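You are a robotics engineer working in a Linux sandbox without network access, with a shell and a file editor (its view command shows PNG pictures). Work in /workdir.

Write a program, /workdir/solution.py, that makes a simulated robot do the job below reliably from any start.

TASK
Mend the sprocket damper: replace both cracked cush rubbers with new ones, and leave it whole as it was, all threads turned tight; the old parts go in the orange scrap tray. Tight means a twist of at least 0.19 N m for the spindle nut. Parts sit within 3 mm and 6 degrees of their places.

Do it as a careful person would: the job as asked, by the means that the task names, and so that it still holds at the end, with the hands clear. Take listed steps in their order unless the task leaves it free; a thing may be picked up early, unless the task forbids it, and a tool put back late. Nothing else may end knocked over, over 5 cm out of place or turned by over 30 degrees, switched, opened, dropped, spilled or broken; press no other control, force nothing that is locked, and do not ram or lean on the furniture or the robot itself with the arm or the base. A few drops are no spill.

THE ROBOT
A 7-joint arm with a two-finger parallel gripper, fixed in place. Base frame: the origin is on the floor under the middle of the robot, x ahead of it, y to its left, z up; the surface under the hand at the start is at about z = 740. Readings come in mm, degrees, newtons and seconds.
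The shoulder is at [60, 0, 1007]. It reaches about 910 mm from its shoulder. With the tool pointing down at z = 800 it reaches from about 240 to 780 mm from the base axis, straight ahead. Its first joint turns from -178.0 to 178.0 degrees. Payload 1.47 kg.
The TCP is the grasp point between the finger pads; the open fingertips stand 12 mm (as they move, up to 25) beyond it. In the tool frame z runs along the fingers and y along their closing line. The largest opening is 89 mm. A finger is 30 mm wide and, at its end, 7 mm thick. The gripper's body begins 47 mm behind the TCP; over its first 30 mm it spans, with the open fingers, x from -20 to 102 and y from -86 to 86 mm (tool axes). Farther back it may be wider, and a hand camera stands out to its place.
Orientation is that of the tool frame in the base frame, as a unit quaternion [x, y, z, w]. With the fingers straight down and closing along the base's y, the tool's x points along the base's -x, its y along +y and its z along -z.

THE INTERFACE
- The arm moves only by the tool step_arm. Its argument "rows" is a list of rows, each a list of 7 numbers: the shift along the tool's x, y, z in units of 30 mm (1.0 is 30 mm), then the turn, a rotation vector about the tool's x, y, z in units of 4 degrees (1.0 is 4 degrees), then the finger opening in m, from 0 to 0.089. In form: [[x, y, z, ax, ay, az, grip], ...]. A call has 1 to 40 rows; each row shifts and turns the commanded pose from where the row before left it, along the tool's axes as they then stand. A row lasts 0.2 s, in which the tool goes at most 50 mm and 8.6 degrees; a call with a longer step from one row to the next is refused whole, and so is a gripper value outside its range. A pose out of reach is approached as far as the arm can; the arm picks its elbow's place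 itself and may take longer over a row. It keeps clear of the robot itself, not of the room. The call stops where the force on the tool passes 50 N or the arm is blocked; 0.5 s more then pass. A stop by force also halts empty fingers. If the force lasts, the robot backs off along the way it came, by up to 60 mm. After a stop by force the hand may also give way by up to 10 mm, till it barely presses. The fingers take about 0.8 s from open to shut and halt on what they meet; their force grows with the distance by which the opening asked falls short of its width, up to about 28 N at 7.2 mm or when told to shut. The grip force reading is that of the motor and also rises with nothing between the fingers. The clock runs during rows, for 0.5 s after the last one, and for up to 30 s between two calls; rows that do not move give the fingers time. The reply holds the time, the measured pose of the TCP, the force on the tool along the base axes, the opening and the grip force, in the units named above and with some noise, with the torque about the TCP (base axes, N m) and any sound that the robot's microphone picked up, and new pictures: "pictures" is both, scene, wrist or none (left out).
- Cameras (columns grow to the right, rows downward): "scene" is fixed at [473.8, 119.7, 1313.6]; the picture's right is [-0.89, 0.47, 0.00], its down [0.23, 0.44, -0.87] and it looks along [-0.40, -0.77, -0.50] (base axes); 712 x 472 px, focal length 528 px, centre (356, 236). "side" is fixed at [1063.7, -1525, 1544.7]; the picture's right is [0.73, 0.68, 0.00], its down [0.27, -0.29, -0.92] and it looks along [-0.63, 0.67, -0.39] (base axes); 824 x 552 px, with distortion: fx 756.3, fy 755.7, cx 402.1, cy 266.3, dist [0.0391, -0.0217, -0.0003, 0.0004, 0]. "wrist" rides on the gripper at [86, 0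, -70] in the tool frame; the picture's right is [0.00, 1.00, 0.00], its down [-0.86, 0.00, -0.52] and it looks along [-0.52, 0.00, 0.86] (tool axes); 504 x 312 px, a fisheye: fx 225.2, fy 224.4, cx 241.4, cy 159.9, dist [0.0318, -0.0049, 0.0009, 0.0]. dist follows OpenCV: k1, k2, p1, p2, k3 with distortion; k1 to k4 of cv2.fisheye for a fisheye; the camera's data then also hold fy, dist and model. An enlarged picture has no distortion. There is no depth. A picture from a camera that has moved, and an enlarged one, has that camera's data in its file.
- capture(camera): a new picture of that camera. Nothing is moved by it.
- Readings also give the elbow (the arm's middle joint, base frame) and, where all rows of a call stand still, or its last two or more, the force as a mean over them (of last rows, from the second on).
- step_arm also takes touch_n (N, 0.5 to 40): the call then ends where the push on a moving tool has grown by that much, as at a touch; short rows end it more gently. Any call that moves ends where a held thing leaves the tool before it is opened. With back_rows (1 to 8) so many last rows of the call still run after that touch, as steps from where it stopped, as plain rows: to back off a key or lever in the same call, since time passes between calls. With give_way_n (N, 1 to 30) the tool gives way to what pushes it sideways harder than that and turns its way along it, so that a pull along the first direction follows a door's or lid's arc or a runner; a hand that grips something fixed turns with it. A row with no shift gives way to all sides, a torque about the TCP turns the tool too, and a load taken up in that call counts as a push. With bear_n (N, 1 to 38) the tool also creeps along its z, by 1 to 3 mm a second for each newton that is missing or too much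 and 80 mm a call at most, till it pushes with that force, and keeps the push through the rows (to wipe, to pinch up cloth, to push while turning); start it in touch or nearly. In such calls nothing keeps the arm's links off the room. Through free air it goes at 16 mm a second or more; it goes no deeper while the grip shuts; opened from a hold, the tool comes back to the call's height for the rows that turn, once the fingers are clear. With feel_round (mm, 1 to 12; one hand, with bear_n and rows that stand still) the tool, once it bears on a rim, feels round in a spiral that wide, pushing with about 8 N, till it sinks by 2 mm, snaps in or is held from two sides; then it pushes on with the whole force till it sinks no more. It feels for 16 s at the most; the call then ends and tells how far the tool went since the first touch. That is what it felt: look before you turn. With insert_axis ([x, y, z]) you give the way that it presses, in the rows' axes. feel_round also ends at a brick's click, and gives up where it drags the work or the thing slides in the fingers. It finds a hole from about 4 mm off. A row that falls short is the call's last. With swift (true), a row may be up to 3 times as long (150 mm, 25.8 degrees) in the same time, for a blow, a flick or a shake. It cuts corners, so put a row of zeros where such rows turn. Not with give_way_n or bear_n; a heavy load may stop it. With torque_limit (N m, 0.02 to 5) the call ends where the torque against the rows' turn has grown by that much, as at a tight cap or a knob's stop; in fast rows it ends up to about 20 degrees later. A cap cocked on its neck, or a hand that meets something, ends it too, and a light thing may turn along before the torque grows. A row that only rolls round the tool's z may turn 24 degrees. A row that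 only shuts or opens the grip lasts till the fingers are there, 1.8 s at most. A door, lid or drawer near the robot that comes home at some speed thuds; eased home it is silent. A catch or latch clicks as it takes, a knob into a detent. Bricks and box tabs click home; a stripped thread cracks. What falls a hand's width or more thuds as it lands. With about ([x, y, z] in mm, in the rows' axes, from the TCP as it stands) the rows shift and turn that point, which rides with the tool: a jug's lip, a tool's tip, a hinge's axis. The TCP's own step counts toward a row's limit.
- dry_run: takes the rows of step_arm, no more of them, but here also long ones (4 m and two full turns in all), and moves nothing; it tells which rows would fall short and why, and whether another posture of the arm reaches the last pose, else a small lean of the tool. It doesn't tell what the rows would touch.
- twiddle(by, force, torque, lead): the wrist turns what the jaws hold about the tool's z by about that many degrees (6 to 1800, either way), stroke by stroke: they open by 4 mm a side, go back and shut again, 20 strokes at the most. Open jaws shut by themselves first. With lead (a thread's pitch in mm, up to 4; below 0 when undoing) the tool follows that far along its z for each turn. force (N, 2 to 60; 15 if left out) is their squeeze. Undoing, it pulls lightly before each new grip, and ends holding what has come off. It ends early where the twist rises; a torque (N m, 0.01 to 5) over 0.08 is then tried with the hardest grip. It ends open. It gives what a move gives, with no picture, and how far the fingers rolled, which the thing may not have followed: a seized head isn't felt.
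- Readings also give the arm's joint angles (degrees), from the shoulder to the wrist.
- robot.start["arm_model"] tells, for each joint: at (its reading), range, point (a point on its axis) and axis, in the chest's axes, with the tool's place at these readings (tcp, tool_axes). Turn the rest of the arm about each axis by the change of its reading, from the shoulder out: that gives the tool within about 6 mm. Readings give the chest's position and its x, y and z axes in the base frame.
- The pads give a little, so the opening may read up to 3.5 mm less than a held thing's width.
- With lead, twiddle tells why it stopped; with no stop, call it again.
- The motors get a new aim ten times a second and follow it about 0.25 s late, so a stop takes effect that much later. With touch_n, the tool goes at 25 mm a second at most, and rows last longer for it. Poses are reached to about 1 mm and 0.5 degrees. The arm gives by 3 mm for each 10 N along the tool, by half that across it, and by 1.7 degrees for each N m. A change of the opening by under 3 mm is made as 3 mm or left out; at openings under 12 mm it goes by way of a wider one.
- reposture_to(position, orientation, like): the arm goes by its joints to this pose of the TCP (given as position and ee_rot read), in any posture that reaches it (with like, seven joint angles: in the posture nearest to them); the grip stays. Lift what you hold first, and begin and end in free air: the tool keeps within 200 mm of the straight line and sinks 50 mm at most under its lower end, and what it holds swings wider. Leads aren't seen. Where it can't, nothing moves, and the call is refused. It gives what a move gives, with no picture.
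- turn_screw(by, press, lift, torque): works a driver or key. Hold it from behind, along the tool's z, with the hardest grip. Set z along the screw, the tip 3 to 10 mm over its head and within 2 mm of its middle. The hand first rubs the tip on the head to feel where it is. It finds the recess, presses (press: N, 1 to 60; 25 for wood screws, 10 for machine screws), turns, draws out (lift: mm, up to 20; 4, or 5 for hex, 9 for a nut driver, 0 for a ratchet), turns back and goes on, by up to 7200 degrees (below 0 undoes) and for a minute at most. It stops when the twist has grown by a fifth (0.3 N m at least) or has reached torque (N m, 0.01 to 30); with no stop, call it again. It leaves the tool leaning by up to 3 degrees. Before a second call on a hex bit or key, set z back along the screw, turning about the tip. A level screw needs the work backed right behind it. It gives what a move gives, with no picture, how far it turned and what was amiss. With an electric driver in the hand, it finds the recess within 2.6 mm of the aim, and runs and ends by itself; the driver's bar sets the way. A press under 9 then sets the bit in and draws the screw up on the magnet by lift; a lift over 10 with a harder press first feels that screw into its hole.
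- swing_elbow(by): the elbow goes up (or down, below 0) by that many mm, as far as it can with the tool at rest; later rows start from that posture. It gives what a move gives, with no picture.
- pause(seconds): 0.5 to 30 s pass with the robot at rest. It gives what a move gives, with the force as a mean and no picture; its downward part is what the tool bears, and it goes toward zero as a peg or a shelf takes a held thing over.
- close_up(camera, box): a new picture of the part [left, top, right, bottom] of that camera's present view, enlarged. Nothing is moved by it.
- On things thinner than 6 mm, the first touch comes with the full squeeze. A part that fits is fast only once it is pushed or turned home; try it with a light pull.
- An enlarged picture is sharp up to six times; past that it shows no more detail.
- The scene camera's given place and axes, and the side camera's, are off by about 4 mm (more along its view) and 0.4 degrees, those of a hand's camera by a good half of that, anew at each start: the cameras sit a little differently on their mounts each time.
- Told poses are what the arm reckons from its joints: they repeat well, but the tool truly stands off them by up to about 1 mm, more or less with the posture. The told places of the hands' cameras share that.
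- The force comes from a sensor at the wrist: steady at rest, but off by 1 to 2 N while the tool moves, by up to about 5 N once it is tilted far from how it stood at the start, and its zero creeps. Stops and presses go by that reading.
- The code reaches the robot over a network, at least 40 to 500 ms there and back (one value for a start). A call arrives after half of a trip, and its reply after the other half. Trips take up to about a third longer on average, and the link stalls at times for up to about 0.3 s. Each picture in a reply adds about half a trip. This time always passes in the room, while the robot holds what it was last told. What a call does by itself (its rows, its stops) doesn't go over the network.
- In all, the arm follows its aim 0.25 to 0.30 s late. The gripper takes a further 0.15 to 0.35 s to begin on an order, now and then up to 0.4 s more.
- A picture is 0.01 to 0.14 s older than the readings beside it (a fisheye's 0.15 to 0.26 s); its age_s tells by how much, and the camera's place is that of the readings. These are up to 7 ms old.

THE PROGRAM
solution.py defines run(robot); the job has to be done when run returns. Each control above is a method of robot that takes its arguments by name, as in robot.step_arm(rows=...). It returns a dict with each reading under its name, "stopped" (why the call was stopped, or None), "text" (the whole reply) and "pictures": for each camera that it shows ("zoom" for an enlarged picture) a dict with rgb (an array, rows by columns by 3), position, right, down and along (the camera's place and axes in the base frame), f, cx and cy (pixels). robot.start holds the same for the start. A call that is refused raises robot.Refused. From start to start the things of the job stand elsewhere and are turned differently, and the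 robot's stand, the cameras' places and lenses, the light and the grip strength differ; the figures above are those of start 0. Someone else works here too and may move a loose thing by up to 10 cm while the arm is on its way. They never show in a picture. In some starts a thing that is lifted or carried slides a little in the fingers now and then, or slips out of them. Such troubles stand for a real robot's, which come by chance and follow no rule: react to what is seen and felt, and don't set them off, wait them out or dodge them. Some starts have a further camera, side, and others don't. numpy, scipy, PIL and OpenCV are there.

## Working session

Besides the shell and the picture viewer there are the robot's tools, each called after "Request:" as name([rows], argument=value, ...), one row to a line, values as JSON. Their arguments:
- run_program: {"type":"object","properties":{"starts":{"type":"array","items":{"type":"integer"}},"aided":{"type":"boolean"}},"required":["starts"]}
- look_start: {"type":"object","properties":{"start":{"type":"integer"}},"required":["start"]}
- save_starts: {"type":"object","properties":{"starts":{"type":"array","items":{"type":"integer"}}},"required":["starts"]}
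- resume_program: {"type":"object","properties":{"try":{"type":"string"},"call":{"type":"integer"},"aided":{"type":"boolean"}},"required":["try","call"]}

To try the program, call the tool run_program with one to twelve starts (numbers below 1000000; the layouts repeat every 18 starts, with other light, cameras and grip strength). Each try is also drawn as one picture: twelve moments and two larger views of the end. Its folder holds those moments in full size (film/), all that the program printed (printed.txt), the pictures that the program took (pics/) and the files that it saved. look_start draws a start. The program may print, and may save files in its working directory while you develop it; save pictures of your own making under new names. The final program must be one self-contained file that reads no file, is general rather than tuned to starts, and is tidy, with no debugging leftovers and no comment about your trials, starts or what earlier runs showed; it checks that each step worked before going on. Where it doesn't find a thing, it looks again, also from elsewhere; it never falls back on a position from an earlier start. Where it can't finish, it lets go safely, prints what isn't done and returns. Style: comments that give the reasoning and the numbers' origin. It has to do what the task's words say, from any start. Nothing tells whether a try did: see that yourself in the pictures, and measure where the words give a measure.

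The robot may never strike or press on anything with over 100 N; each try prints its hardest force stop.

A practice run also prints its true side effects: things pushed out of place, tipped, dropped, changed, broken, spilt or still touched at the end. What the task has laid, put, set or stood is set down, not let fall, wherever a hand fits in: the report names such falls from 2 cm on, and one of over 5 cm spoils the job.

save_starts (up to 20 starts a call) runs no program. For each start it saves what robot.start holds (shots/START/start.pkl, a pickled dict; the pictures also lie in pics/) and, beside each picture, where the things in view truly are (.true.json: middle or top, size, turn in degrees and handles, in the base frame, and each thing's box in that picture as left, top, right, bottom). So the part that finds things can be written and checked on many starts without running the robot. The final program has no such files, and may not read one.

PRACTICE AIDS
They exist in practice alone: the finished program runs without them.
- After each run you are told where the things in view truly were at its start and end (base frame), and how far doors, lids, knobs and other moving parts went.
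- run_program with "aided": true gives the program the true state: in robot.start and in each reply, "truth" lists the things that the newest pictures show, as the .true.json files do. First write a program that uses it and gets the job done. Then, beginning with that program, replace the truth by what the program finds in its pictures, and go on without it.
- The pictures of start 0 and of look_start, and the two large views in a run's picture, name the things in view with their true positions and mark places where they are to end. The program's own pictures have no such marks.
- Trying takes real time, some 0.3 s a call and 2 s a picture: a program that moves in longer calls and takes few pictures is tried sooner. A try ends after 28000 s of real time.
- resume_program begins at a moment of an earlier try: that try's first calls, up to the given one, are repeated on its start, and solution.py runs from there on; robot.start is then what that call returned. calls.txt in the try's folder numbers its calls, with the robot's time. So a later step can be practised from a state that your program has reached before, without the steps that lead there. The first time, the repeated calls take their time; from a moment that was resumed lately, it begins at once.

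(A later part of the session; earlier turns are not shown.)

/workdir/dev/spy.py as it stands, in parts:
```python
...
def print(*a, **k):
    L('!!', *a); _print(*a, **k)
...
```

Request:
run_program(starts=[100,101,102,103,104,105,106,107,108])

```text
start 100: the program ran to its end; ended at 355 s after 105 calls; force stops 0; side effects: none; picture: runs/030_start100/film.png
truly, at the start (base frame, mm): black cush rubber middle [496.0, 107.0, 753.0], turned -139.0 degrees; black cush rubber middle [549.0, 256.0, 819.0], turned -90.0 degrees; black cush rubber middle [658.0, 126.0, 753.0], turned 6.0 degrees; black cush rubber middle [599.0, 188.0, 819.0], turned -90.0 degrees; sprocket carrier middle [585.0, 230.0, 840.0], turned -90.0 degrees; wheel spacer middle [585.0, 230.0, 874.0], turned -90.0 degrees; spindle washer middle [585.0, 230.0, 884.0], turned -90.0 degrees; spindle nut middle [585.0, 230.0, 893.0], turned -90.0 degrees; cracked cush rubber middle [599.0, 272.0, 819.0], turned -90.0 degrees; cracked cush rubber middle [549.0, 204.0, 819.0], turned -90.0 degrees; w scrap top [605.0, 6.0, 744.0], turned -104.0 degrees; orange scrap tray middle [605.0, 6.0, 755.0], turned -104.0 degrees
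truly, at the end (base frame, mm): black cush rubber middle [629.0, 230.0, 819.0], turned -90.0 degrees; black cush rubber middle [496.0, 107.0, 753.0], turned -139.0 degrees; black cush rubber middle [549.0, 256.0, 819.0], turned -90.0 degrees; black cush rubber middle [658.0, 126.0, 753.0], turned 6.0 degrees; black cush rubber middle [599.0, 188.0, 819.0], turned -90.0 degrees; sprocket carrier middle [549.0, 388.0, 766.0], turned -134.0 degrees; wheel spacer middle [448.0, 289.0, 748.0], turned -30.0 degrees; spindle washer middle [449.0, 215.0, 742.0], turned -112.0 degrees; spindle nut middle [482.0, 39.0, 747.0], turned 130.0 degrees; cracked cush rubber middle [599.0, 272.0, 819.0], turned -90.0 degrees; cracked cush rubber middle [549.0, 204.0, 819.0], turned -90.0 degrees; w scrap top [605.0, 6.0, 744.0], turned -104.0 degrees; sprocket damper leaflet middle [794.0, 265.0, 873.0], turned -88.0 degrees; orange scrap tray middle [605.0, 6.0, 755.0], turned -104.0 degrees; orange t-shirt middle [613.0, 789.0, 772.0], its own corners (two of the hem, then the upper outer ends) [[534.0, 785.0, 741.0], [606.0, 793.0, 741.0], [662.0, 691.0, 741.0], [558.0, 866.0, 741.0]], the middle of its top edge [697.0, 767.0, 745.0], 20% lying open
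carrier: the arm fell short of its aim
carrier: the arm fell short of its aim
carrier: the arm fell short of its aim
carrier: the arm fell short of its aim
carrier: the arm fell short of its aim
carrier: the arm fell short of its aim
carrier: the arm fell short of its aim
carrier: the arm fell short of its aim
carrier: the arm fell short of its aim
carrier: the arm fell short of its aim
carrier: the arm fell short of its aim
carrier: the arm fell short of its aim
carrier: the arm fell short of its aim
Not done: the carrier could not be brought to its place. the new rubber is not fitted; the new rubber is not fitted; the carrier is not fitted; the spacer is not fitted; the washer is not fitted; the nut is not fitted

start 101: the program ran to its end; ended at 1564 s after 606 calls; force stops 0; side effects: none; picture: runs/030_start101/film.png
truly, at the start (base frame, mm): black cush rubber middle [435.0, 201.0, 753.0], turned -90.0 degrees; black cush rubber middle [656.0, 150.0, 819.0], turned 180.0 degrees; black cush rubber middle [469.0, 267.0, 753.0], turned 115.0 degrees; sprocket carrier middle [630.0, 115.0, 840.0], turned 180.0 degrees; wheel spacer middle [630.0, 115.0, 874.0], turned 180.0 degrees; spindle washer middle [630.0, 115.0, 884.0], turned 180.0 degrees; spindle nut middle [630.0, 115.0, 893.0], turned 180.0 degrees; cracked cush rubber middle [672.0, 101.0, 819.0], turned 180.0 degrees; cracked cush rubber middle [604.0, 150.0, 819.0], turned 180.0 degrees; w scrap top [445.0, 91.0, 744.0], turned -173.0 degrees
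truly, at the end (base frame, mm): black cush rubber middle [672.0, 101.0, 819.0], turned -90.0 degrees; black cush rubber middle [656.0, 150.0, 819.0], turned 180.0 degrees; black cush rubber middle [605.0, 150.0, 819.0], turned 88.0 degrees; sprocket carrier middle [630.0, 115.0, 840.0], turned -180.0 degrees; wheel spacer middle [630.0, 115.0, 874.0], turned -147.0 degrees; spindle washer middle [630.0, 115.0, 884.0], turned 36.0 degrees; spindle nut middle [630.0, 115.0, 893.0], turned -22.0 degrees; cracked cush rubber middle [475.0, 95.0, 757.0], turned -178.0 degrees; cracked cush rubber middle [417.0, 88.0, 757.0], turned 23.0 degrees; w scrap top [445.0, 92.0, 744.0], turned -173.0 degrees; orange scrap tray middle [445.0, 92.0, 755.0], turned -173.0 degrees; sprocket damper leaflet middle [651.0, -98.0, 873.0], turned -180.0 degrees
washer: it slipped out of the fingers
washer: something is in the way
washer: something is in the way
washer: the fingers did not come down beside it
washer: the fingers did not come down beside it
washer: the fingers did not come down beside it
washer: the fingers did not come down beside it
washer: the fingers did not come down beside it
cracked rubber: the fingers did not come down beside it
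new rubber: it slipped out of the fingers
washer: it slipped out of the fingers
Done: both rubbers are replaced, the nut is tight, and the old rubbers are in the tray.

start 102: the program ran to its end; ended at 1072 s after 335 calls; force stops 0; side effects: none; picture: runs/030_start102/film.png
truly, at the start (base frame, mm): black cush rubber middle [388.0, -40.0, 753.0], turned 107.0 degrees; black cush rubber middle [535.0, -322.0, 819.0], turned 135.0 degrees; black cush rubber middle [423.0, -80.0, 753.0], turned -134.0 degrees; black cush rubber middle [452.0, -309.0, 819.0], turned 135.0 degrees; sprocket carrier middle [492.0, -329.0, 840.0], turned 135.0 degrees; wheel spacer middle [492.0, -329.0, 874.0], turned 135.0 degrees; spindle washer middle [492.0, -329.0, 884.0], turned 135.0 degrees; spindle nut middle [492.0, -329.0, 893.0], turned 135.0 degrees; cracked cush rubber middle [498.0, -285.0, 819.0], turned 135.0 degrees; w scrap top [356.0, -173.0, 744.0], turned 140.0 degrees; sprocket damper leaflet middle [349.0, -487.0, 873.0], turned 135.0 degrees; orange scrap tray middle [356.0, -173.0, 755.0], turned 140.0 degrees
truly, at the end (base frame, mm): black cush rubber middle [512.0, -368.0, 819.0], turned 149.0 degrees; black cush rubber middle [535.0, -322.0, 819.0], turned 135.0 degrees; black cush rubber middle [499.0, -285.0, 819.0], turned 141.0 degrees; black cush rubber middle [452.0, -309.0, 819.0], turned 135.0 degrees; sprocket carrier middle [491.0, -329.0, 840.0], turned 135.0 degrees; wheel spacer middle [491.0, -328.0, 874.0], turned 170.0 degrees; spindle washer middle [492.0, -329.0, 884.0], turned -67.0 degrees; spindle nut middle [492.0, -329.0, 893.0], turned 119.0 degrees; cracked cush rubber middle [339.0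, -161.0, 757.0], turned 126.0 degrees; cracked cush rubber middle [379.0, -191.0, 757.0], turned -135.0 degrees; w scrap top [356.0, -173.0, 744.0], turned 140.0 degrees; orange scrap tray middle [356.0, -173.0, 755.0], turned 140.0 degrees; sprocket damper leaflet middle [349.0, -487.0, 873.0], turned 135.0 degrees
new rubber: the fingers shut to 0.0 mm
Done: both rubbers are replaced, the nut is tight, and the old rubbers are in the tray.

start 103: the program ran to its end; ended at 903 s after 303 calls; force stops 0; side effects: none; picture: runs/030_start103/film.png
truly, at the start (base frame, mm): black cush rubber middle [348.0, 343.0, 753.0], turned -135.0 degrees; black cush rubber middle [449.0, 356.0, 819.0], turned -90.0 degrees; black cush rubber middle [323.0, 153.0, 753.0], turned -39.0 degrees; sprocket carrier middle [485.0, 330.0, 840.0], turned -90.0 degrees; wheel spacer middle [485.0, 330.0, 874.0], turned -90.0 degrees; spindle washer middle [485.0, 330.0, 884.0], turned -90.0 degrees; spindle nut middle [485.0, 330.0, 893.0], turned -90.0 degrees; cracked cush rubber middle [499.0, 372.0, 819.0], turned -90.0 degrees; w scrap top [461.0, 143.0, 744.0], turned 111.0 degrees; orange scrap tray middle [461.0, 143.0, 755.0], turned 111.0 degrees
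truly, at the end (base frame, mm): black cush rubber middle [499.0, 372.0, 819.0], turned -153.0 degrees; black cush rubber middle [449.0, 356.0, 819.0], turned -90.0 degrees; black cush rubber middle [450.0, 304.0, 819.0], turned -73.0 degrees; sprocket carrier middle [485.0, 330.0, 840.0], turned -90.0 degrees; wheel spacer middle [485.0, 330.0, 874.0], turned -92.0 degrees; spindle washer middle [485.0, 330.0, 884.0], turned -128.0 degrees; spindle nut middle [485.0, 330.0, 893.0], turned 48.0 degrees; cracked cush rubber middle [472.0, 119.0, 757.0], turned 100.0 degrees; cracked cush rubber middle [452.0, 171.0, 757.0], turned -46.0 degrees; w scrap top [461.0, 143.0, 744.0], turned 111.0 degrees; orange scrap tray middle [461.0, 143.0, 755.0], turned 111.0 degrees; sprocket damper leaflet middle [699.0, 314.0, 873.0], turned -91.0 degrees
Done: both rubbers are replaced, the nut is tight, and the old rubbers are in the tray.

start 104: the program ran to its end; ended at 960 s after 332 calls; force stops 0; side effects: none; picture: runs/030_start104/film.png
truly, at the start (base frame, mm): black cush rubber middle [47.0, -606.0, 753.0], turned 17.0 degrees; black cush rubber middle [216.0, -561.0, 819.0], turned -135.0 degrees; black cush rubber middle [-66.0, -697.0, 753.0], turned -89.0 degrees; black cush rubber middle [203.0, -644.0, 819.0], turned -135.0 degrees; sprocket carrier middle [223.0, -604.0, 840.0], turned -135.0 degrees; wheel spacer middle [223.0, -604.0, 874.0], turned -135.0 degrees; spindle washer middle [223.0, -604.0, 884.0], turned -135.0 degrees; spindle nut middle [223.0, -604.0, 893.0], turned -135.0 degrees; cracked cush rubber middle [262.0, -584.0, 819.0], turned -135.0 degrees; cracked cush rubber middle [180.0, -598.0,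 819.0], turned -135.0 degrees; w scrap top [62.0, -756.0, 744.0], turned -43.0 degrees
truly, at the end (base frame, mm): black cush rubber middle [262.0, -585.0, 819.0], turned -16.0 degrees; black cush rubber middle [216.0, -561.0, 819.0], turned -135.0 degrees; black cush rubber middle [180.0, -598.0, 819.0], turned -148.0 degrees; black cush rubber middle [203.0, -644.0, 819.0], turned -135.0 degrees; sprocket carrier middle [223.0, -605.0, 840.0], turned -135.0 degrees; wheel spacer middle [223.0, -604.0, 874.0], turned -85.0 degrees; spindle washer middle [223.0, -604.0, 884.0], turned -147.0 degrees; spindle nut middle [223.0, -604.0, 893.0], turned -33.0 degrees; cracked cush rubber middle [61.0, -721.0, 757.0], turned -45.0 degrees; cracked cush rubber middle [98.0, -759.0, 757.0], turned -66.0 degrees; w scrap top [65.0, -754.0, 744.0], turned -43.0 degrees; orange scrap tray middle [65.0, -754.0, 755.0], turned -43.0 degrees; sprocket damper leaflet middle [347.0, -773.0, 873.0], turned -137.0 degrees
spacer: the fingers shut to 0.0 mm
Done: both rubbers are replaced, the nut is tight, and the old rubbers are in the tray.

start 105: the program ran to its end; ended at 903 s after 318 calls; force stops 0; side effects: none; picture: runs/030_start105/film.png
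truly, at the start (base frame, mm): black cush rubber middle [665.0, 247.0, 753.0], turned 84.0 degrees; black cush rubber middle [656.0, 150.0, 819.0], turned 180.0 degrees; black cush rubber middle [500.0, 211.0, 753.0], turned 103.0 degrees; black cush rubber middle [588.0, 101.0, 819.0], turned 180.0 degrees; sprocket carrier middle [630.0, 115.0, 840.0], turned 180.0 degrees; wheel spacer middle [630.0, 115.0, 874.0], turned 180.0 degrees; spindle washer middle [630.0, 115.0, 884.0], turned 180.0 degrees; spindle nut middle [630.0, 115.0, 893.0], turned 180.0 degrees; cracked cush rubber middle [672.0, 101.0, 819.0], turned 180.0 degrees; cracked cush rubber middle [604.0, 150.0, 819.0], turned 180.0 degrees; w scrap top [441.0, 94.0, 744.0], turned 16.0 degrees; orange scrap tray middle [441.0, 94.0, 755.0], turned 16.0 degrees; sprocket damper leaflet middle [618.0, -98.0, 873.0], turned 180.0 degrees
truly, at the end (base frame, mm): black cush rubber middle [605.0, 151.0, 819.0], turned 113.0 degrees; black cush rubber middle [656.0, 150.0, 819.0], turned 180.0 degrees; black cush rubber middle [672.0, 101.0, 819.0], turned -7.0 degrees; black cush rubber middle [588.0, 101.0, 819.0], turned 180.0 degrees; sprocket carrier middle [630.0, 115.0, 840.0], turned -180.0 degrees; wheel spacer middle [630.0, 115.0, 874.0], turned 135.0 degrees; spindle washer middle [630.0, 115.0, 884.0], turned 146.0 degrees; spindle nut middle [630.0, 115.0, 893.0], turned -120.0 degrees; cracked cush rubber middle [470.0, 101.0, 757.0], turned -173.0 degrees; cracked cush rubber middle [417.0, 87.0, 757.0], turned 105.0 degrees; w scrap top [441.0, 94.0, 744.0], turned 16.0 degrees; orange scrap tray middle [441.0, 94.0, 755.0], turned 16.0 degrees; sprocket damper leaflet middle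 [618.0, -98.0, 873.0], turned 180.0 degrees
cracked rubber: the fingers did not come down beside it
Done: both rubbers are replaced, the nut is tight, and the old rubbers are in the tray.

start 106: the program ran to its end; ended at 894 s after 317 calls; force stops 0; side effects: none; picture: runs/030_start106/film.png
truly, at the start (base frame, mm): black cush rubber middle [553.0, -259.0, 753.0], turned -39.0 degrees; black cush rubber middle [535.0, -393.0, 819.0], turned 135.0 degrees; black cush rubber middle [404.0, -112.0, 753.0], turned -126.0 degrees; black cush rubber middle [452.0, -379.0, 819.0], turned 135.0 degrees; sprocket carrier middle [492.0, -399.0, 840.0], turned 135.0 degrees; wheel spacer middle [492.0, -399.0, 874.0], turned 135.0 degrees; spindle washer middle [492.0, -399.0, 884.0], turned 135.0 degrees; spindle nut middle [492.0, -399.0, 893.0], turned 135.0 degrees; cracked cush rubber middle [511.0, -439.0, 819.0], turned 135.0 degrees; cracked cush rubber middle [498.0, -356.0, 819.0], turned 135.0 degrees; w scrap top [342.0, -253.0, 744.0], turned -178.0 degrees; orange scrap tray middle [342.0, -253.0, 755.0], turned -178.0 degrees
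truly, at the end (base frame, mm): black cush rubber middle [499.0, -356.0, 819.0], turned 67.0 degrees; black cush rubber middle [535.0, -393.0, 819.0], turned 135.0 degrees; black cush rubber middle [512.0, -439.0, 819.0], turned -145.0 degrees; black cush rubber middle [452.0, -379.0, 819.0], turned 135.0 degrees; sprocket carrier middle [492.0, -400.0, 840.0], turned 135.0 degrees; wheel spacer middle [492.0, -399.0, 874.0], turned 164.0 degrees; spindle washer middle [492.0, -400.0, 884.0], turned 33.0 degrees; spindle nut middle [492.0, -399.0, 893.0], turned 53.0 degrees; cracked cush rubber middle [371.0, -253.0, 757.0], turned 169.0 degrees; cracked cush rubber middle [318.0, -256.0, 757.0], turned 80.0 degrees; w scrap top [342.0, -253.0, 744.0], turned -178.0 degrees; orange scrap tray middle [342.0, -253.0, 755.0], turned -178.0 degrees; sprocket damper leaflet middle [317.0, -530.0, 873.0], turned 137.0 degrees
cracked rubber: the fingers did not come down beside it
Done: both rubbers are replaced, the nut is tight, and the old rubbers are in the tray.

start 107: the program ran to its end; ended at 896 s after 316 calls; force stops 0; side effects: none; picture: runs/030_start107/film.png
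truly, at the start (base frame, mm): black cush rubber middle [201.0, 621.0, 753.0], turned -65.0 degrees; black cush rubber middle [322.0, 606.0, 819.0], turned -135.0 degrees; black cush rubber middle [262.0, 731.0, 753.0], turned -27.0 degrees; sprocket carrier middle [329.0, 562.0, 840.0], turned -135.0 degrees; wheel spacer middle [329.0, 562.0, 874.0], turned -135.0 degrees; spindle washer middle [329.0, 562.0, 884.0], turned -135.0 degrees; spindle nut middle [329.0, 562.0, 893.0], turned -135.0 degrees; cracked cush rubber middle [368.0, 582.0, 819.0], turned -135.0 degrees; cracked cush rubber middle [285.0, 569.0, 819.0], turned -135.0 degrees; w scrap top [130.0, 490.0, 744.0], turned -126.0 degrees; orange scrap tray middle [130.0, 490.0, 755.0], turned -126.0 degrees; sprocket damper leaflet middle [463.0, 402.0, 873.0], turned -132.0 degrees
truly, at the end (base frame, mm): black cush rubber middle [285.0, 570.0, 819.0], turned 45.0 degrees; black cush rubber middle [322.0, 606.0, 819.0], turned -135.0 degrees; black cush rubber middle [368.0, 582.0, 819.0], turned 75.0 degrees; sprocket carrier middle [328.0, 563.0, 840.0], turned -135.0 degrees; wheel spacer middle [328.0, 563.0, 874.0], turned -134.0 degrees; spindle washer middle [329.0, 562.0, 884.0], turned -79.0 degrees; spindle nut middle [329.0, 562.0, 893.0], turned -102.0 degrees; cracked cush rubber middle [115.0, 473.0, 757.0], turned -80.0 degrees; cracked cush rubber middle [146.0, 511.0, 757.0], turned -101.0 degrees; w scrap top [130.0, 490.0, 744.0], turned -126.0 degrees; orange scrap tray middle [130.0, 490.0, 755.0], turned -126.0 degrees; sprocket damper leaflet middle [463.0, 402.0, 873.0], turned -132.0 degrees
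Done: both rubbers are replaced, the nut is tight, and the old rubbers are in the tray.

start 108: the program ran to its end; ended at 945 s after 315 calls; force stops 0; side effects: none; picture: runs/030_start108/film.png
truly, at the start (base frame, mm): black cush rubber middle [193.0, -469.0, 753.0], turned -89.0 degrees; black cush rubber middle [100.0, -606.0, 819.0], turned 90.0 degrees; black cush rubber middle [205.0, -296.0, 753.0], turned -70.0 degrees; black cush rubber middle [51.0, -538.0, 819.0], turned 90.0 degrees; sprocket carrier middle [65.0, -580.0, 840.0], turned 90.0 degrees; wheel spacer middle [65.0, -580.0, 874.0], turned 90.0 degrees; spindle washer middle [65.0, -580.0, 884.0], turned 90.0 degrees; spindle nut middle [65.0, -580.0, 893.0], turned 90.0 degrees; cracked cush rubber middle [100.0, -554.0, 819.0], turned 90.0 degrees; w scrap top [89.0, -394.0, 744.0], turned 86.0 degrees; orange scrap tray middle [89.0, -394.0, 755.0], turned 86.0 degrees
truly, at the end (base frame, mm): black cush rubber middle [101.0, -555.0, 819.0], turned -100.0 degrees; black cush rubber middle [100.0, -606.0, 819.0], turned 90.0 degrees; black cush rubber middle [51.0, -623.0, 819.0], turned -95.0 degrees; black cush rubber middle [51.0, -538.0, 819.0], turned 90.0 degrees; sprocket carrier middle [65.0, -580.0, 840.0], turned 90.0 degrees; wheel spacer middle [65.0, -579.0, 874.0], turned 15.0 degrees; spindle washer middle [65.0, -580.0, 884.0], turned 11.0 degrees; spindle nut middle [65.0, -580.0, 893.0], turned -121.0 degrees; cracked cush rubber middle [81.0, -371.0, 757.0], turned 72.0 degrees; cracked cush rubber middle [89.0, -422.0, 757.0], turned -65.0 degrees; w scrap top [89.0, -394.0, 744.0], turned 86.0 degrees; orange scrap tray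 middle [89.0, -394.0, 755.0], turned 86.0 degrees; sprocket damper leaflet middle [-136.0, -497.0, 873.0], turned 90.0 degrees
Done: both rubbers are replaced, the nut is tight, and the old rubbers are in the tray.
```

```bash
cd /workdir && n=$(grep -n "fell short" runs/030_start100/log.txt | head -1 | cut -d: -f1); sed -n "$((n-22)),$((n+8))p" runs/030_start100/log.txt | cut -c1-330; head -30 runs/030_start100/log.txt | grep SURVEY
```

```text
      #72 t297 step 8 {'touch_n': 3} [449.4, 289.3, 771.4] F [-0.2, -0.4, -0.7] gap 25.9 27.6 q7 -118.5 ez 1125  
      #73 t298 step 10 {'touch_n': 2} [449.3, 289.1, 767.9] F [0.0, -0.1, 0.2] gap 25.9 28.1 q7 -118.4 ez 1123 row 5: TOUCH now lies on the row's line, as far along as the 
      #74 t300 step 1  [449.3, 289.1, 767.9] F [-0.3, -0.1, 0.1] gap 40.0 0.0 q7 -118.4 ez 1123  
      #75 t301 step 4  [448.9, 289.4, 789.0] F [-0.4, -0.5, -0.3] gap 40.0 0.1 q7 -119.1 ez 1131  
      #76 t302 step 4  [449.3, 287.8, 842.8] F [-0.1, -0.2, -0.4] gap 40.0 0.0 q7 -121.3 ez 1152  
  SIGHT spacer scores 0.96 0.09 [449.2 288.9 740.    0. ] None
      #78 t305 step 12  [449.2, 289.2, 955.8] F [-0.5, -0.3, -0.2] gap 40.0 0.0 q7 -125.3 ez 1185  
> take_off carrier #78 t305
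  HEAD 198 room 20 [585.8 229.4 814. ]
      #79 t307 step 2  [449.2, 288.9, 986.4] F [-0.4, 0.0, -0.2] gap 69.8 0.0 q7 -126.5 ez 1194  
      #80 t309 step 6  [586.4, 229.9, 986.3] F [-0.3, 0.0, 0.1] gap 69.8 0.1 q7 -143.1 ez 1173  
      #81 t310 step 5  [585.7, 229.6, 917.4] F [-0.7, -0.4, -0.3] gap 69.8 0.1 q7 -140.0 ez 1148  
      #82 t312 step 3  [584.9, 229.5, 894.7] F [-0.3, 0.0, -0.1] gap 69.8 0.0 q7 -139.3 ez 1141  
      #83 t312 step 2  [586.2, 229.7, 894.8] F [-0.2, 0.0, -0.4] gap 69.8 0.0 q7 -139.4 ez 1140  
      #84 t314 step 7 {'touch_n': 4} [585.6, 229.6, 872.4] F [-0.8, -0.1, -0.5] gap 69.8 0.1 q7 -138.7 ez 1133  
      #85 t316 step 1  [585.9, 229.8, 872.6] F [-2.1, -0.3, -0.2] gap 47.5 27.7 q7 -138.7 ez 1132  
  GRIP gap 47.5 offset [ 0.1 -0.6 58.6] tilt [-0.  0.  0.]
      #86 t319 step 10  [585.8, 229.5, 902.8] F [-0.6, 0.0, -7.1] gap 47.5 27.8 q7 -139.5 ez 1143  
      #87 t321 step 9  [586.2, 229.5, 986.3] F [-0.6, -0.2, -7.4] gap 47.5 28.1 q7 -142.6 ez 1170  
> park carrier #87 t321
  HEAD 200 room 47 [537.8 409.4 740. ]
      #88 t323 step 8  [546.6, 379.7, 985.5] F [-0.7, 0.2, -6.6] gap 47.5 28.5 q7 -132.9 ez 1145  out of reach, approached as far as the arm can: row 7 (row 7: joint 1 at its end (1 is at the shoulder); short by 8.0 mm and 0.0 degrees)
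!! carrier: the arm fell short of its aim
> park carrier #88 t323
  HEAD 160 room 58 [537.8 409.4 740. ]
      #89 t324 step 5  [546.0, 380.4, 986.0] F [-0.6, -0.5, -6.8] gap 47.5 27.6 q7 -130.0 ez 1141  out of reach, approached as far as the arm can: row 1 (row 1: joint 1 at its end (1 is at the shoulder); short by 6.0 mm and 6.0 degrees)
!! carrier: the arm fell short of its aim
> park carrier #89 t324
  HEAD 195 room 46 [537.8 409.4 740. ]
      #90 t325 step 2  [546.1, 380.6, 986.1] F [-0.8, -0.3, -6.7] gap 47.5 28.1 q7 -130.6 ez 1146  out of reach, approached as far as the arm can: row 1 (row 1: joint 1 at its end (1 is at the shoulder); short by 15.0 mm and 1.0 degrees)
!! carrier: the arm fell short of its aim
  SURVEY z 740.0 mount [0.  0.6 3.  0.2 0.2 0.1] hub [585.8 229.4] None tray [603.9   7.1 740.   75.3] spares [(array([498.8, 106.4]), 'bench'), (array([659.3, 124.4]), 'bench')]
```

```bash
cd /workdir && for s in 101 105 106; do echo == $s; n=$(grep -n "cracked rubber: the fingers did not" runs/030_start$s/log.txt | head -1 | cut -d: -f1); sed -n "$((n-8)),$((n+24))p" runs/030_start$s/log.txt | cut -c1-190; done
```

```text
== 101
      #294 t788 step 2  [622.2, 90.1, 973.2] F [-0.1, 0.7, 0.1] gap 88.7 0.1 q7 114.0 ez 1266  
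  RUBBERS [(array([604. , 149.7]), None), (array([671.7, 100.5]), None)]
> take_off cracked rubber #295 t788
  HEAD 265 room 2 [604.  149.7 806.1]
      #296 t790 step 3  [604.0, 149.4, 966.7] F [-0.1, 0.6, -0.1] gap 42.5 0.1 q7 107.7 ez 1268  
      #297 t792 step 5  [604.7, 149.7, 889.6] F [-0.3, 0.6, 0.1] gap 42.5 0.1 q7 107.0 ez 1257  
      #298 t793 step 3  [604.0, 150.0, 863.4] F [-0.4, 0.7, 0.1] gap 42.5 0.1 q7 106.5 ez 1253  
      #299 t794 step 6 {'touch_n': 4} [604.8, 150.7, 858.4] F [-0.4, 1.9, 0.9] gap 42.5 0.2 q7 106.6 ez 1251 row 4: TOUCH now lies on the row's line, as far along as the 
!! cracked rubber: the fingers did not come down beside it
      #300 t799 step 11 {'touch_n': 20} [603.9, 149.8, 967.0] F [-0.4, 0.5, -0.4] gap 42.5 0.3 q7 107.7 ez 1269  
> find cracked rubber #300 t799
  HEAD 275 room 2 [604.  149.7 806.1]
      #301 t801 step 3  [603.9, 149.7, 966.5] F [-0.2, 0.7, 0.0] gap 0.0 19.5 q7 98.2 ez 1268  
      #302 t805 step 19 {'touch_n': 3} [603.7, 150.1, 875.1] F [-0.2, 0.8, 0.0] gap 0.0 20.4 q7 97.4 ez 1255  
      #303 t809 step 15 {'touch_n': 2} [603.9, 150.0, 856.1] F [-0.3, 0.6, 0.5] gap 0.0 20.4 q7 97.2 ez 1250 row 15: TOUCH now lies on the row's line, as far along as th 
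  FELT -9.1
      #304 t811 step 6  [604.1, 149.3, 966.6] F [-0.2, 0.5, -0.3] gap 0.0 20.3 q7 98.2 ez 1269  
> sight_on_seat cracked rubber #304 t811
      #305 t812 step 3  [600.8, 137.8, 964.7] F [-0.1, 0.7, -0.1] gap 88.7 0.0 q7 116.0 ez 1270  
      #306 t813 step 2  [600.0, 137.0, 965.8] F [-0.1, 0.6, -0.1] gap 88.7 0.0 q7 115.9 ez 1271  
      #308 t818 step 16  [617.2, 153.0, 964.7] F [-0.2, 0.5, -0.1] gap 88.7 0.0 q7 0.6 ez 1261  
      #309 t819 step 2  [617.2, 152.9, 965.3] F [-0.1, 0.6, -0.1] gap 88.7 0.1 q7 0.8 ez 1262  
      #311 t823 step 16  [594.5, 159.2, 966.1] F [-0.2, 0.4, -0.1] gap 88.7 0.1 q7 -114.9 ez 1270  
      #312 t824 step 2  [594.5, 159.2, 964.6] F [-0.1, 0.5, -0.2] gap 88.7 0.0 q7 -114.7 ez 1271  
  FOUND ON SEAT cracked rubber True [604.  149.7 806.    0. ] seat [604.  149.7 806.1   0. ] score 0.74
> take_off cracked rubber #313 t824
  HEAD 155 room 3 [604.  149.7 806. ]
      #314 t826 step 1  [594.5, 159.2, 967.0] F [0.0, 0.6, 0.0] gap 42.5 0.1 q7 -114.7 ez 1271  
      #315 t827 step 3  [603.8, 149.4, 966.4] F [-0.3, 0.7, -0.2] gap 42.5 0.0 q7 -135.2 ez 1266  
      #316 t829 step 5  [604.3, 149.6, 889.4] F [-0.3, 0.7, -0.1] gap 42.5 0.0 q7 -133.7 ez 1256  
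      #317 t830 step 3  [604.2, 149.5, 863.0] F [-0.1, 0.4, -0.2] gap 42.5 0.1 q7 -133.1 ez 1250  
      #318 t832 step 6 {'touch_n': 4} [603.8, 149.3, 844.9] F [-0.1, 0.7, -0.3] gap 42.5 0.0 q7 -132.6 ez 1246  
      #319 t834 step 1  [604.3, 150.2, 845.5] F [2.2, 2.3, 1.1] gap 26.7 24.8 q7 -132.6 ez 1246  
== 105
      #100 t344 step 2  [623.0, 91.4, 973.6] F [0.1, 0.1, -0.2] gap 88.7 0.1 q7 130.8 ez 1254  
  RUBBERS [(array([604.7, 150. ]), None), (array([672.2, 100.5]), None)]
> take_off cracked rubber #101 t344
  HEAD 265 room 2 [604.7 150.  806.3]
      #102 t346 step 3  [604.6, 150.2, 966.8] F [0.0, -0.2, 0.0] gap 42.0 0.1 q7 124.6 ez 1254  
      #103 t347 step 5  [604.7, 149.9, 890.1] F [-0.1, -0.2, 0.0] gap 42.0 0.0 q7 127.5 ez 1239  
      #104 t349 step 3  [604.9, 150.2, 863.3] F [0.1, 0.0, 0.0] gap 42.0 0.1 q7 128.2 ez 1234  
      #105 t350 step 6 {'touch_n': 4} [605.4, 151.2, 858.2] F [1.3, 1.4, 0.1] gap 42.0 0.1 q7 128.7 ez 1231 row 4: TOUCH now lies on the row's line, as far along as the 
!! cracked rubber: the fingers did not come down beside it
      #106 t355 step 11 {'touch_n': 20} [604.7, 149.8, 966.8] F [0.1, -0.2, 0.0] gap 42.0 0.0 q7 124.3 ez 1255  
> find cracked rubber #106 t355
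  HEAD 280 room 2 [604.7 150.  806.3]
      #107 t357 step 2  [604.4, 150.6, 967.1] F [0.2, 0.0, 0.2] gap 0.0 16.2 q7 111.1 ez 1251  
      #108 t358 step 2  [605.0, 149.5, 967.0] F [0.0, -0.1, 0.2] gap 0.0 16.0 q7 111.0 ez 1251  
      #109 t362 step 19 {'touch_n': 3} [604.7, 149.2, 876.0] F [-0.2, -0.4, 0.1] gap 0.0 16.3 q7 114.7 ez 1233  
      #110 t366 step 15 {'touch_n': 2} [604.6, 149.6, 856.3] F [-0.1, -0.2, 0.6] gap 0.0 16.1 q7 115.2 ez 1229 row 15: TOUCH now lies on the row's line, as far along as th 
  FELT -9.1
      #111 t368 step 6  [604.6, 149.4, 966.5] F [0.0, -0.3, -0.1] gap 0.0 16.8 q7 110.7 ez 1253  
> sight_on_seat cracked rubber #111 t368
      #112 t369 step 4  [601.5, 136.1, 965.5] F [-0.1, 0.0, -0.1] gap 88.4 0.0 q7 131.9 ez 1258  
      #113 t370 step 2  [601.5, 137.1, 965.2] F [0.0, 0.2, -0.3] gap 88.4 0.1 q7 132.1 ez 1258  
      #115 t374 step 15  [617.7, 153.6, 965.0] F [0.0, -0.3, 0.0] gap 88.4 0.1 q7 23.1 ez 1217  
      #116 t375 step 2  [617.6, 153.5, 965.0] F [0.2, -0.2, 0.2] gap 88.4 0.1 q7 23.3 ez 1217  
      #118 t379 step 16  [595.4, 159.1, 965.4] F [0.3, -0.4, -0.2] gap 88.4 0.1 q7 -86.2 ez 1179  
      #119 t380 step 2  [595.0, 159.5, 965.5] F [0.2, 0.0, -0.4] gap 88.4 0.2 q7 -86.0 ez 1180  
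  FOUND ON SEAT cracked rubber True [604.7 150.  806.2   0. ] seat [604.7 150.  806.3   0. ] score 0.76
> take_off cracked rubber #120 t380
  HEAD 90 room 2 [604.7 150.  806.2]
      #121 t382 step 1  [595.2, 159.8, 966.6] F [0.0, -0.3, -0.1] gap 42.3 0.0 q7 -86.3 ez 1180  
      #122 t383 step 6  [604.6, 149.5, 966.4] F [-0.1, -0.2, 0.1] gap 42.3 0.0 q7 -45.4 ez 1198  
      #123 t385 step 5  [604.5, 150.0, 890.0] F [0.0, 0.0, -0.1] gap 42.3 0.1 q7 -42.6 ez 1177  
      #124 t386 step 3  [604.9, 150.1, 863.3] F [0.3, -0.3, 0.0] gap 42.3 0.1 q7 -42.1 ez 1168  
      #125 t388 step 6 {'touch_n': 4} [604.9, 150.3, 845.8] F [-0.2, -0.1, 0.1] gap 42.3 0.0 q7 -41.4 ez 1162  
== 106
      #100 t348 step 2  [466.8, -407.1, 973.7] F [0.1, 0.1, -0.1] gap 88.7 0.0 q7 130.5 ez 1253  
  RUBBERS [(array([ 497.7, -356.2]), None), (array([ 510.5, -438.9]), None)]
> take_off cracked rubber #101 t348
  HEAD 220 room 2 [ 497.7 -356.2  806.2]
      #102 t349 step 3  [498.2, -355.6, 966.4] F [0.0, 0.0, 0.3] gap 42.5 0.2 q7 114.2 ez 1256  
      #103 t350 step 5  [497.8, -356.0, 889.9] F [0.1, 0.0, 0.1] gap 42.5 0.1 q7 117.0 ez 1242  
      #104 t352 step 3  [497.5, -356.3, 863.6] F [0.1, -0.1, 0.0] gap 42.5 0.1 q7 118.3 ez 1235  
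      #105 t353 step 6 {'touch_n': 4} [497.7, -356.2, 859.9] F [-0.2, 0.4, 0.3] gap 42.5 0.1 q7 118.6 ez 1234 row 3: TOUCH now lies on the row's line, as far along as the 
!! cracked rubber: the fingers did not come down beside it
      #106 t358 step 11 {'touch_n': 20} [497.8, -356.2, 966.4] F [0.1, 0.0, -0.1] gap 42.5 0.0 q7 114.9 ez 1255  
> find cracked rubber #106 t358
  HEAD 230 room 2 [ 497.7 -356.2  806.2]
      #107 t359 step 3  [497.9, -356.1, 966.3] F [0.0, 0.0, -0.2] gap 0.0 23.2 q7 105.3 ez 1253  
      #108 t364 step 19 {'touch_n': 3} [497.9, -356.1, 877.1] F [0.0, -0.1, 0.1] gap 0.0 22.8 q7 108.7 ez 1237  
      #109 t368 step 15 {'touch_n': 2} [498.0, -355.7, 856.4] F [-0.2, 0.0, 0.5] gap 0.0 22.2 q7 109.9 ez 1231 row 15: TOUCH now lies on the row's line, as far along as th 
  FELT -8.9
      #110 t369 step 6  [497.0, -356.6, 966.5] F [0.1, 0.3, 0.2] gap 0.0 22.3 q7 105.9 ez 1253  
> sight_on_seat cracked rubber #110 t369
      #111 t371 step 4  [485.2, -361.5, 965.8] F [0.2, -0.1, 0.1] gap 88.7 0.0 q7 131.1 ez 1261  
      #112 t372 step 2  [485.4, -360.3, 964.6] F [0.3, 0.0, 0.2] gap 88.7 0.1 q7 131.2 ez 1260  
      #114 t375 step 15  [508.0, -364.8, 966.0] F [0.0, -0.1, 0.1] gap 88.7 0.1 q7 22.1 ez 1223  
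      #115 t376 step 2  [508.2, -364.6, 965.3] F [0.2, 0.1, 0.0] gap 88.7 0.0 q7 22.3 ez 1223  
      #117 t380 step 16  [500.0, -343.7, 965.4] F [-0.1, -0.1, -0.1] gap 88.7 0.0 q7 -87.1 ez 1185  
      #118 t381 step 2  [500.1, -343.5, 965.3] F [-0.1, 0.0, -0.1] gap 88.7 0.0 q7 -87.0 ez 1185  
  FOUND ON SEAT cracked rubber True [ 497.7 -356.2  806.3    0. ] seat [ 497.7 -356.2  806.2    0. ] score 0.80
> take_off cracked rubber #119 t381
  HEAD 420 room 1 [ 497.7 -356.2  806.3]
      #120 t383 step 1  [500.2, -343.4, 966.3] F [-0.1, -0.1, 0.1] gap 41.9 0.1 q7 -87.0 ez 1185  
      #121 t384 step 3  [497.8, -356.6, 966.2] F [0.1, 0.2, -0.3] gap 41.9 0.0 q7 -69.1 ez 1192  
      #122 t386 step 5  [497.4, -356.1, 890.1] F [0.0, -0.3, 0.1] gap 41.9 0.0 q7 -66.4 ez 1171  
      #123 t387 step 3  [497.6, -356.1, 863.0] F [0.3, -0.1, -0.1] gap 41.9 0.0 q7 -65.5 ez 1162  
      #124 t389 step 6 {'touch_n': 4} [497.4, -355.7, 844.9] F [0.0, 0.0, -0.1] gap 41.9 0.0 q7 -64.8 ez 1155  
      #125 t391 step 1  [498.2, -356.1, 845.3] F [2.1, -1.3, 0.7] gap 25.7 27.6 q7 -64.8 ez 1155  
```

View /workdir/runs/030_start100/film.png

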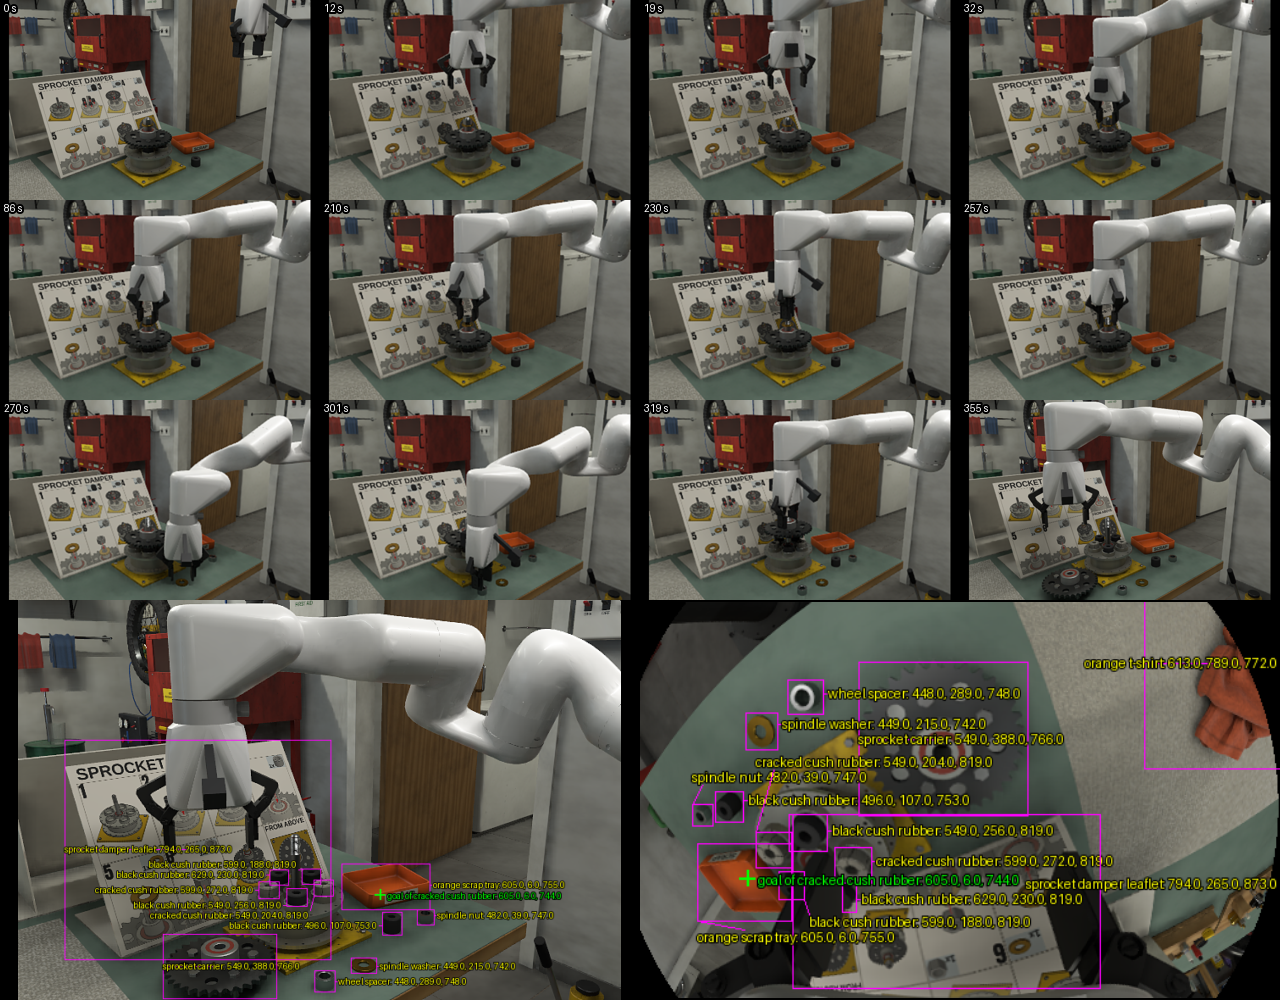

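```bash
cd /workdir && ls runs/030_start100 runs/030_start100/pics | head -30; head -5 runs/030_start100/calls.txt | cut -c1-300; ls shots | tr '\n' ' '; python - <<'EOF'
import pickle,glob,os
for s in sorted(glob.glob('shots/*'),key=lambda x:int(os.path.basename(x))):
    d=pickle.load(open(s+'/start.pkl','rb'))
    print(os.path.basename(s), d['position'], d['joint angles'], d['elbow'])
d=pickle.load(open('shots/0/start.pkl','rb')); print(d['arm_model'])
EOF
sed -n 1,30p runs/030_start100/log.txt | cut -c1-170
```

```text
runs/030_start100:
calls.txt
data.pkl
film
film.png
log.txt
pics
printed.txt
solution.py

runs/030_start100/pics:
000_scene.json
000_scene.png
000_side.json
000_side.png
000_wrist.json
000_wrist.png
002_zoom.json
002_zoom.png
010_wrist.json
010_wrist.png
011_zoom.json
011_zoom.png
012_zoom.json
012_zoom.png
014_wrist.json
014_wrist.png
015_zoom.json
015_zoom.png
016_zoom.json
1 3.2 s step_arm
2 3.2 s close_up
3 4.9 s step_arm
4 6.5 s step_arm
5 9.0 s step_arm
0 1 10 11 12 13 14 15 16 17 2 3 4 5 6 7 8 9 0 [93.9, -350.8, 1100.4] [-84.5, -23.8, 0.1, 118.2, 0.0, 85.7, 95.5] [52.9, 69.9, 1295.8]
1 [180.0, -468.1, 1063.9] [-75.0, 0.8, -0.6, 100.1, 0.0, 79.2, 104.4] [74.0, -55.1, 1298.9]
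2 [374.3, 327.1, 1096.5] [45.4, -4.7, 0.6, 101.0, 0.2, 83.6, -133.9] [79.0, 21.0, 1303.1]
3 [314.8, -58.5, 1160.4] [-84.1, -54.2, 31.8, 115.1, 27.5, 112.2, 126.9] [66.0, 212.9, 1214.0]
4 [-9.3, -395.8, 1146.8] [-99.7, -12.8, -0.1, 100.8, -0.1, 91.9, 80.1] [62.0, 14.1, 1304.0]
5 [32.7, -367.1, 1109.9] [-93.6, -20.8, -0.5, 114.2, -0.1, 86.5, 86.0] [62.9, 55.0, 1299.9]
6 [472.4, 248.9, 1126.8] [22.9, 2.0, 8.4, 88.3, -0.3, 89.7, -148.6] [114.1, 31.0, 1298.0]
7 [386.8, 60.6, 1138.3] [79.5, -42.8, -41.2, 111.9, -27.1, 101.6, -139.0] [63.1, -173.1, 1249.0]
8 [449.5, 280.6, 1078.3] [33.1, 0.3, 2.7, 98.4, -0.1, 81.4, -144.3] [104.0, 31.0, 1300.1]
9 [-114.1, 463.5, 1134.9] [109.2, 5.4, 1.5, 82.8, -0.1, 92.0, -69.3] [32.0, 75.0, 1294.1]
10 [319.4, 427.9, 1142.4] [53.6, 6.8, 5.8, 79.9, -0.7, 93.3, -120.7] [107.2, 73.0, 1292.0]
11 [269.9, 357.8, 1071.1] [59.2, -12.5, 0.4, 113.0, 0.1, 79.4, -120.4] [54.0, -10.0, 1304.1]
12 [387.0, 61.8, 1104.3] [79.1, -45.4, -42.5, 118.5, -29.0, 97.2, -137.6] [60.0, -185.1, 1239.8]
13 [374.5, 114.7, 1085.1] [69.3, -36.3, -34.6, 122.9, -19.7, 88.3, -139.2] [39.1, -140.0, 1269.0]
14 [133.4, -350.5, 1069.9] [-78.3, -23.4, 0.1, 123.0, 0.0, 80.5, 101.8] [46.0, 67.0, 1297.0]
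15 [423.3, -0.6, 1070.0] [81.3, -51.1, -51.8, 119.0, -38.0, 96.6, -142.4] [68.9, -211.0, 1216.0]
16 [397.7, -210.4, 1092.3] [-41.0, -15.6, 7.6, 112.3, 2.1, 83.2, 146.2] [43.1, 24.2, 1303.2]
17 [-49.1, 402.8, 1102.7] [105.0, -11.5, 0.1, 106.9, 0.1, 84.6, -74.8] [62.0, -7.0, 1305.1]
{'at': [-84.5, -23.83, 0.05, 118.21, -0.01, 85.74, 95.52], 'range': [[-175.0, 175.0], [-116.0, 118.0], [-175.0, 175.0], [-3.0, 181.0], [-175.0, 175.0], [-95.0, 178.0], [-175.0, 175.0]], 'point': [[60.0, 0.0, 0.0], [60.0, 0.0, 0.0], [48.6, 117.9, 268.0], [53.3, 70.1, 289.2], [86.9, -275.7, 340.4], [86.9, -275.7, 340.4], [94.2, -351.2, 243.2]], 'axis': [[0.0, 0.0, 1.0], [0.9954, 0.0959, 0.0], [-0.0388, 0.4022, 0.9147], [0.9953, 0.0967, -0.0004], [0.0964, -0.9924, -0.0762], [0.9953, 0.0968, -0.0005], [-0.0007, 0.002, -1.0]], 'slides': [False, False, False, False, False, False, False], 'tcp': [94.1, -350.9, 93.4], 'tool_axes': [[-1.0, -0.0005, 0.0007], [-0.0005, 1.0, 0.002], [-0.0007, 0.002, -1.0]]}
> survey #0 t0
      #1 t3 step 11  [584.8, 233.5, 1059.6] F [0.0, -0.8, -0.1] gap 88.9 0.0 q7 -114.2 ez 1228  
      #3 t5 step 5  [585.9, 228.2, 961.5] F [0.0, 0.2, -0.2] gap 0.0 22.0 q7 -110.8 ez 1214  
      #4 t6 step 5 {'touch_n': 3} [585.3, 228.2, 940.1] F [-0.1, 0.3, -0.8] gap 0.0 23.2 q7 -110.4 ez 1212  
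      #5 t9 step 14 {'touch_n': 2} [585.6, 228.4, 930.7] F [-0.1, -0.1, 0.4] gap 0.0 22.7 q7 -109.9 ez 1210 row 10: TOUCH now lies on the row's line, as far along as th 
  FELT 0.0
      #6 t10 step 3  [585.0, 228.4, 970.4] F [0.2, -0.3, -0.1] gap 0.0 22.4 q7 -111.1 ez 1217  
      #7 t12 step 4  [586.1, 227.8, 1010.1] F [0.1, 0.1, 0.3] gap 88.9 0.0 q7 -111.9 ez 1222  
      #11 t15 step 14  [585.9, 228.0, 1010.3] F [0.1, -0.2, 0.1] gap 88.9 0.0 q7 -29.2 ez 1246  
      #15 t19 step 14  [585.9, 227.9, 1009.8] F [-0.1, 0.0, 0.2] gap 88.9 0.1 q7 60.7 ez 1248  
      #19 t22 step 14  [586.2, 227.7, 1010.0] F [0.0, -0.1, 0.2] gap 88.9 0.1 q7 149.3 ez 1251  
  SURVEY z 740.0 mount [0.  0.6 3.  0.2 0.2 0.1] hub [585.8 229.4] None tray [603.9   7.1 740.   75.3] spares [(array([498.8, 106.4]), 'bench'), (array([659.3, 124.4]), '
> take_off nut #22 t22
  HEAD 300 room 20 [585.8 229.4 886. ]
      #23 t26 step 7  [586.0, 228.7, 957.6] F [-0.2, 0.0, -0.2] gap 39.6 0.0 q7 103.3 ez 1234  
      #24 t27 step 2  [585.9, 229.0, 958.0] F [-0.1, 0.0, 0.0] gap 39.6 0.1 q7 103.5 ez 1235  
      #25 t28 step 3  [585.9, 230.0, 931.8] F [0.3, -0.3, 0.2] gap 39.6 0.1 q7 103.7 ez 1231  
      #26 t29 step 2  [585.9, 230.0, 932.0] F [0.2, -0.4, 0.2] gap 39.6 0.1 q7 103.7 ez 1231  
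      #27 t30 step 2  [585.3, 229.3, 932.0] F [0.1, -0.4, 0.0] gap 39.6 0.1 q7 103.6 ez 1231  
      #28 t32 step 6 {'touch_n': 4} [585.9, 229.2, 913.1] F [0.0, 0.0, 0.2] gap 39.6 0.0 q7 104.3 ez 1227  
      #29 t33 step 1  [585.4, 228.9, 913.0] F [-1.9, -1.0, 0.7] gap 24.1 27.7 q7 104.3 ez 1227  
  GRIP gap 24.1 offset [-0.3 -0.6 27. ] tilt [-0.  0.  0.]
      #30 t86 twid 0 {'by': -720, 'lead': -1.5, 'torque': 0.6} [584.6, 229.8, 916.1] F [-0.5, -0.2, 0.0] gap 36.4 0.1 q7 -63.8 ez 1167  fingers rolled: -720.0 | strokes: 
      #31 t147 twid 0 {'by': -720, 'lead': -1.5, 'torque': 0.6} [584.6, 229.6, 918.8] F [-0.1, -0.1, -0.2] gap 36.4 0.0 q7 -64.7 ez 1170  fingers rolled: -720.0 | strokes
      #32 t210 twid 0 {'by': -720, 'lead': -1.5, 'torque': 0.6} [585.0, 229.7, 923.0] F [0.0, 0.0, 0.2] gap 37.1 0.0 q7 -66.2 ez 1168  fingers rolled: -720.0 | strokes: 6
      #33 t230 twid 0 {'by': -720, 'lead': -1.5, 'torque': 0.6} [585.6, 229.5, 930.2] F [-0.2, -0.1, -0.3] gap 24.1 28.2 q7 -152.6 ez 1137 it has come off its thread and 
      #34 t234 step 11  [585.0, 229.4, 958.7] F [-0.2, 0.0, -0.6] gap 24.1 27.8 q7 -153.6 ez 1147  
> park nut #34 t234
  HEAD 160 room 20 [481.8  37.4 740. ]
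      #35 t236 step 9  [481.7, 39.1, 954.4] F [0.1, 0.1, -0.3] gap 24.1 28.0 q7 -112.0 ez 1170  
```

Request:
save_starts(starts=[100])

```text
shots/100: start.pkl, pics/000_scene.true.json, pics/000_wrist.true.json, pics/000_side.true.json
```

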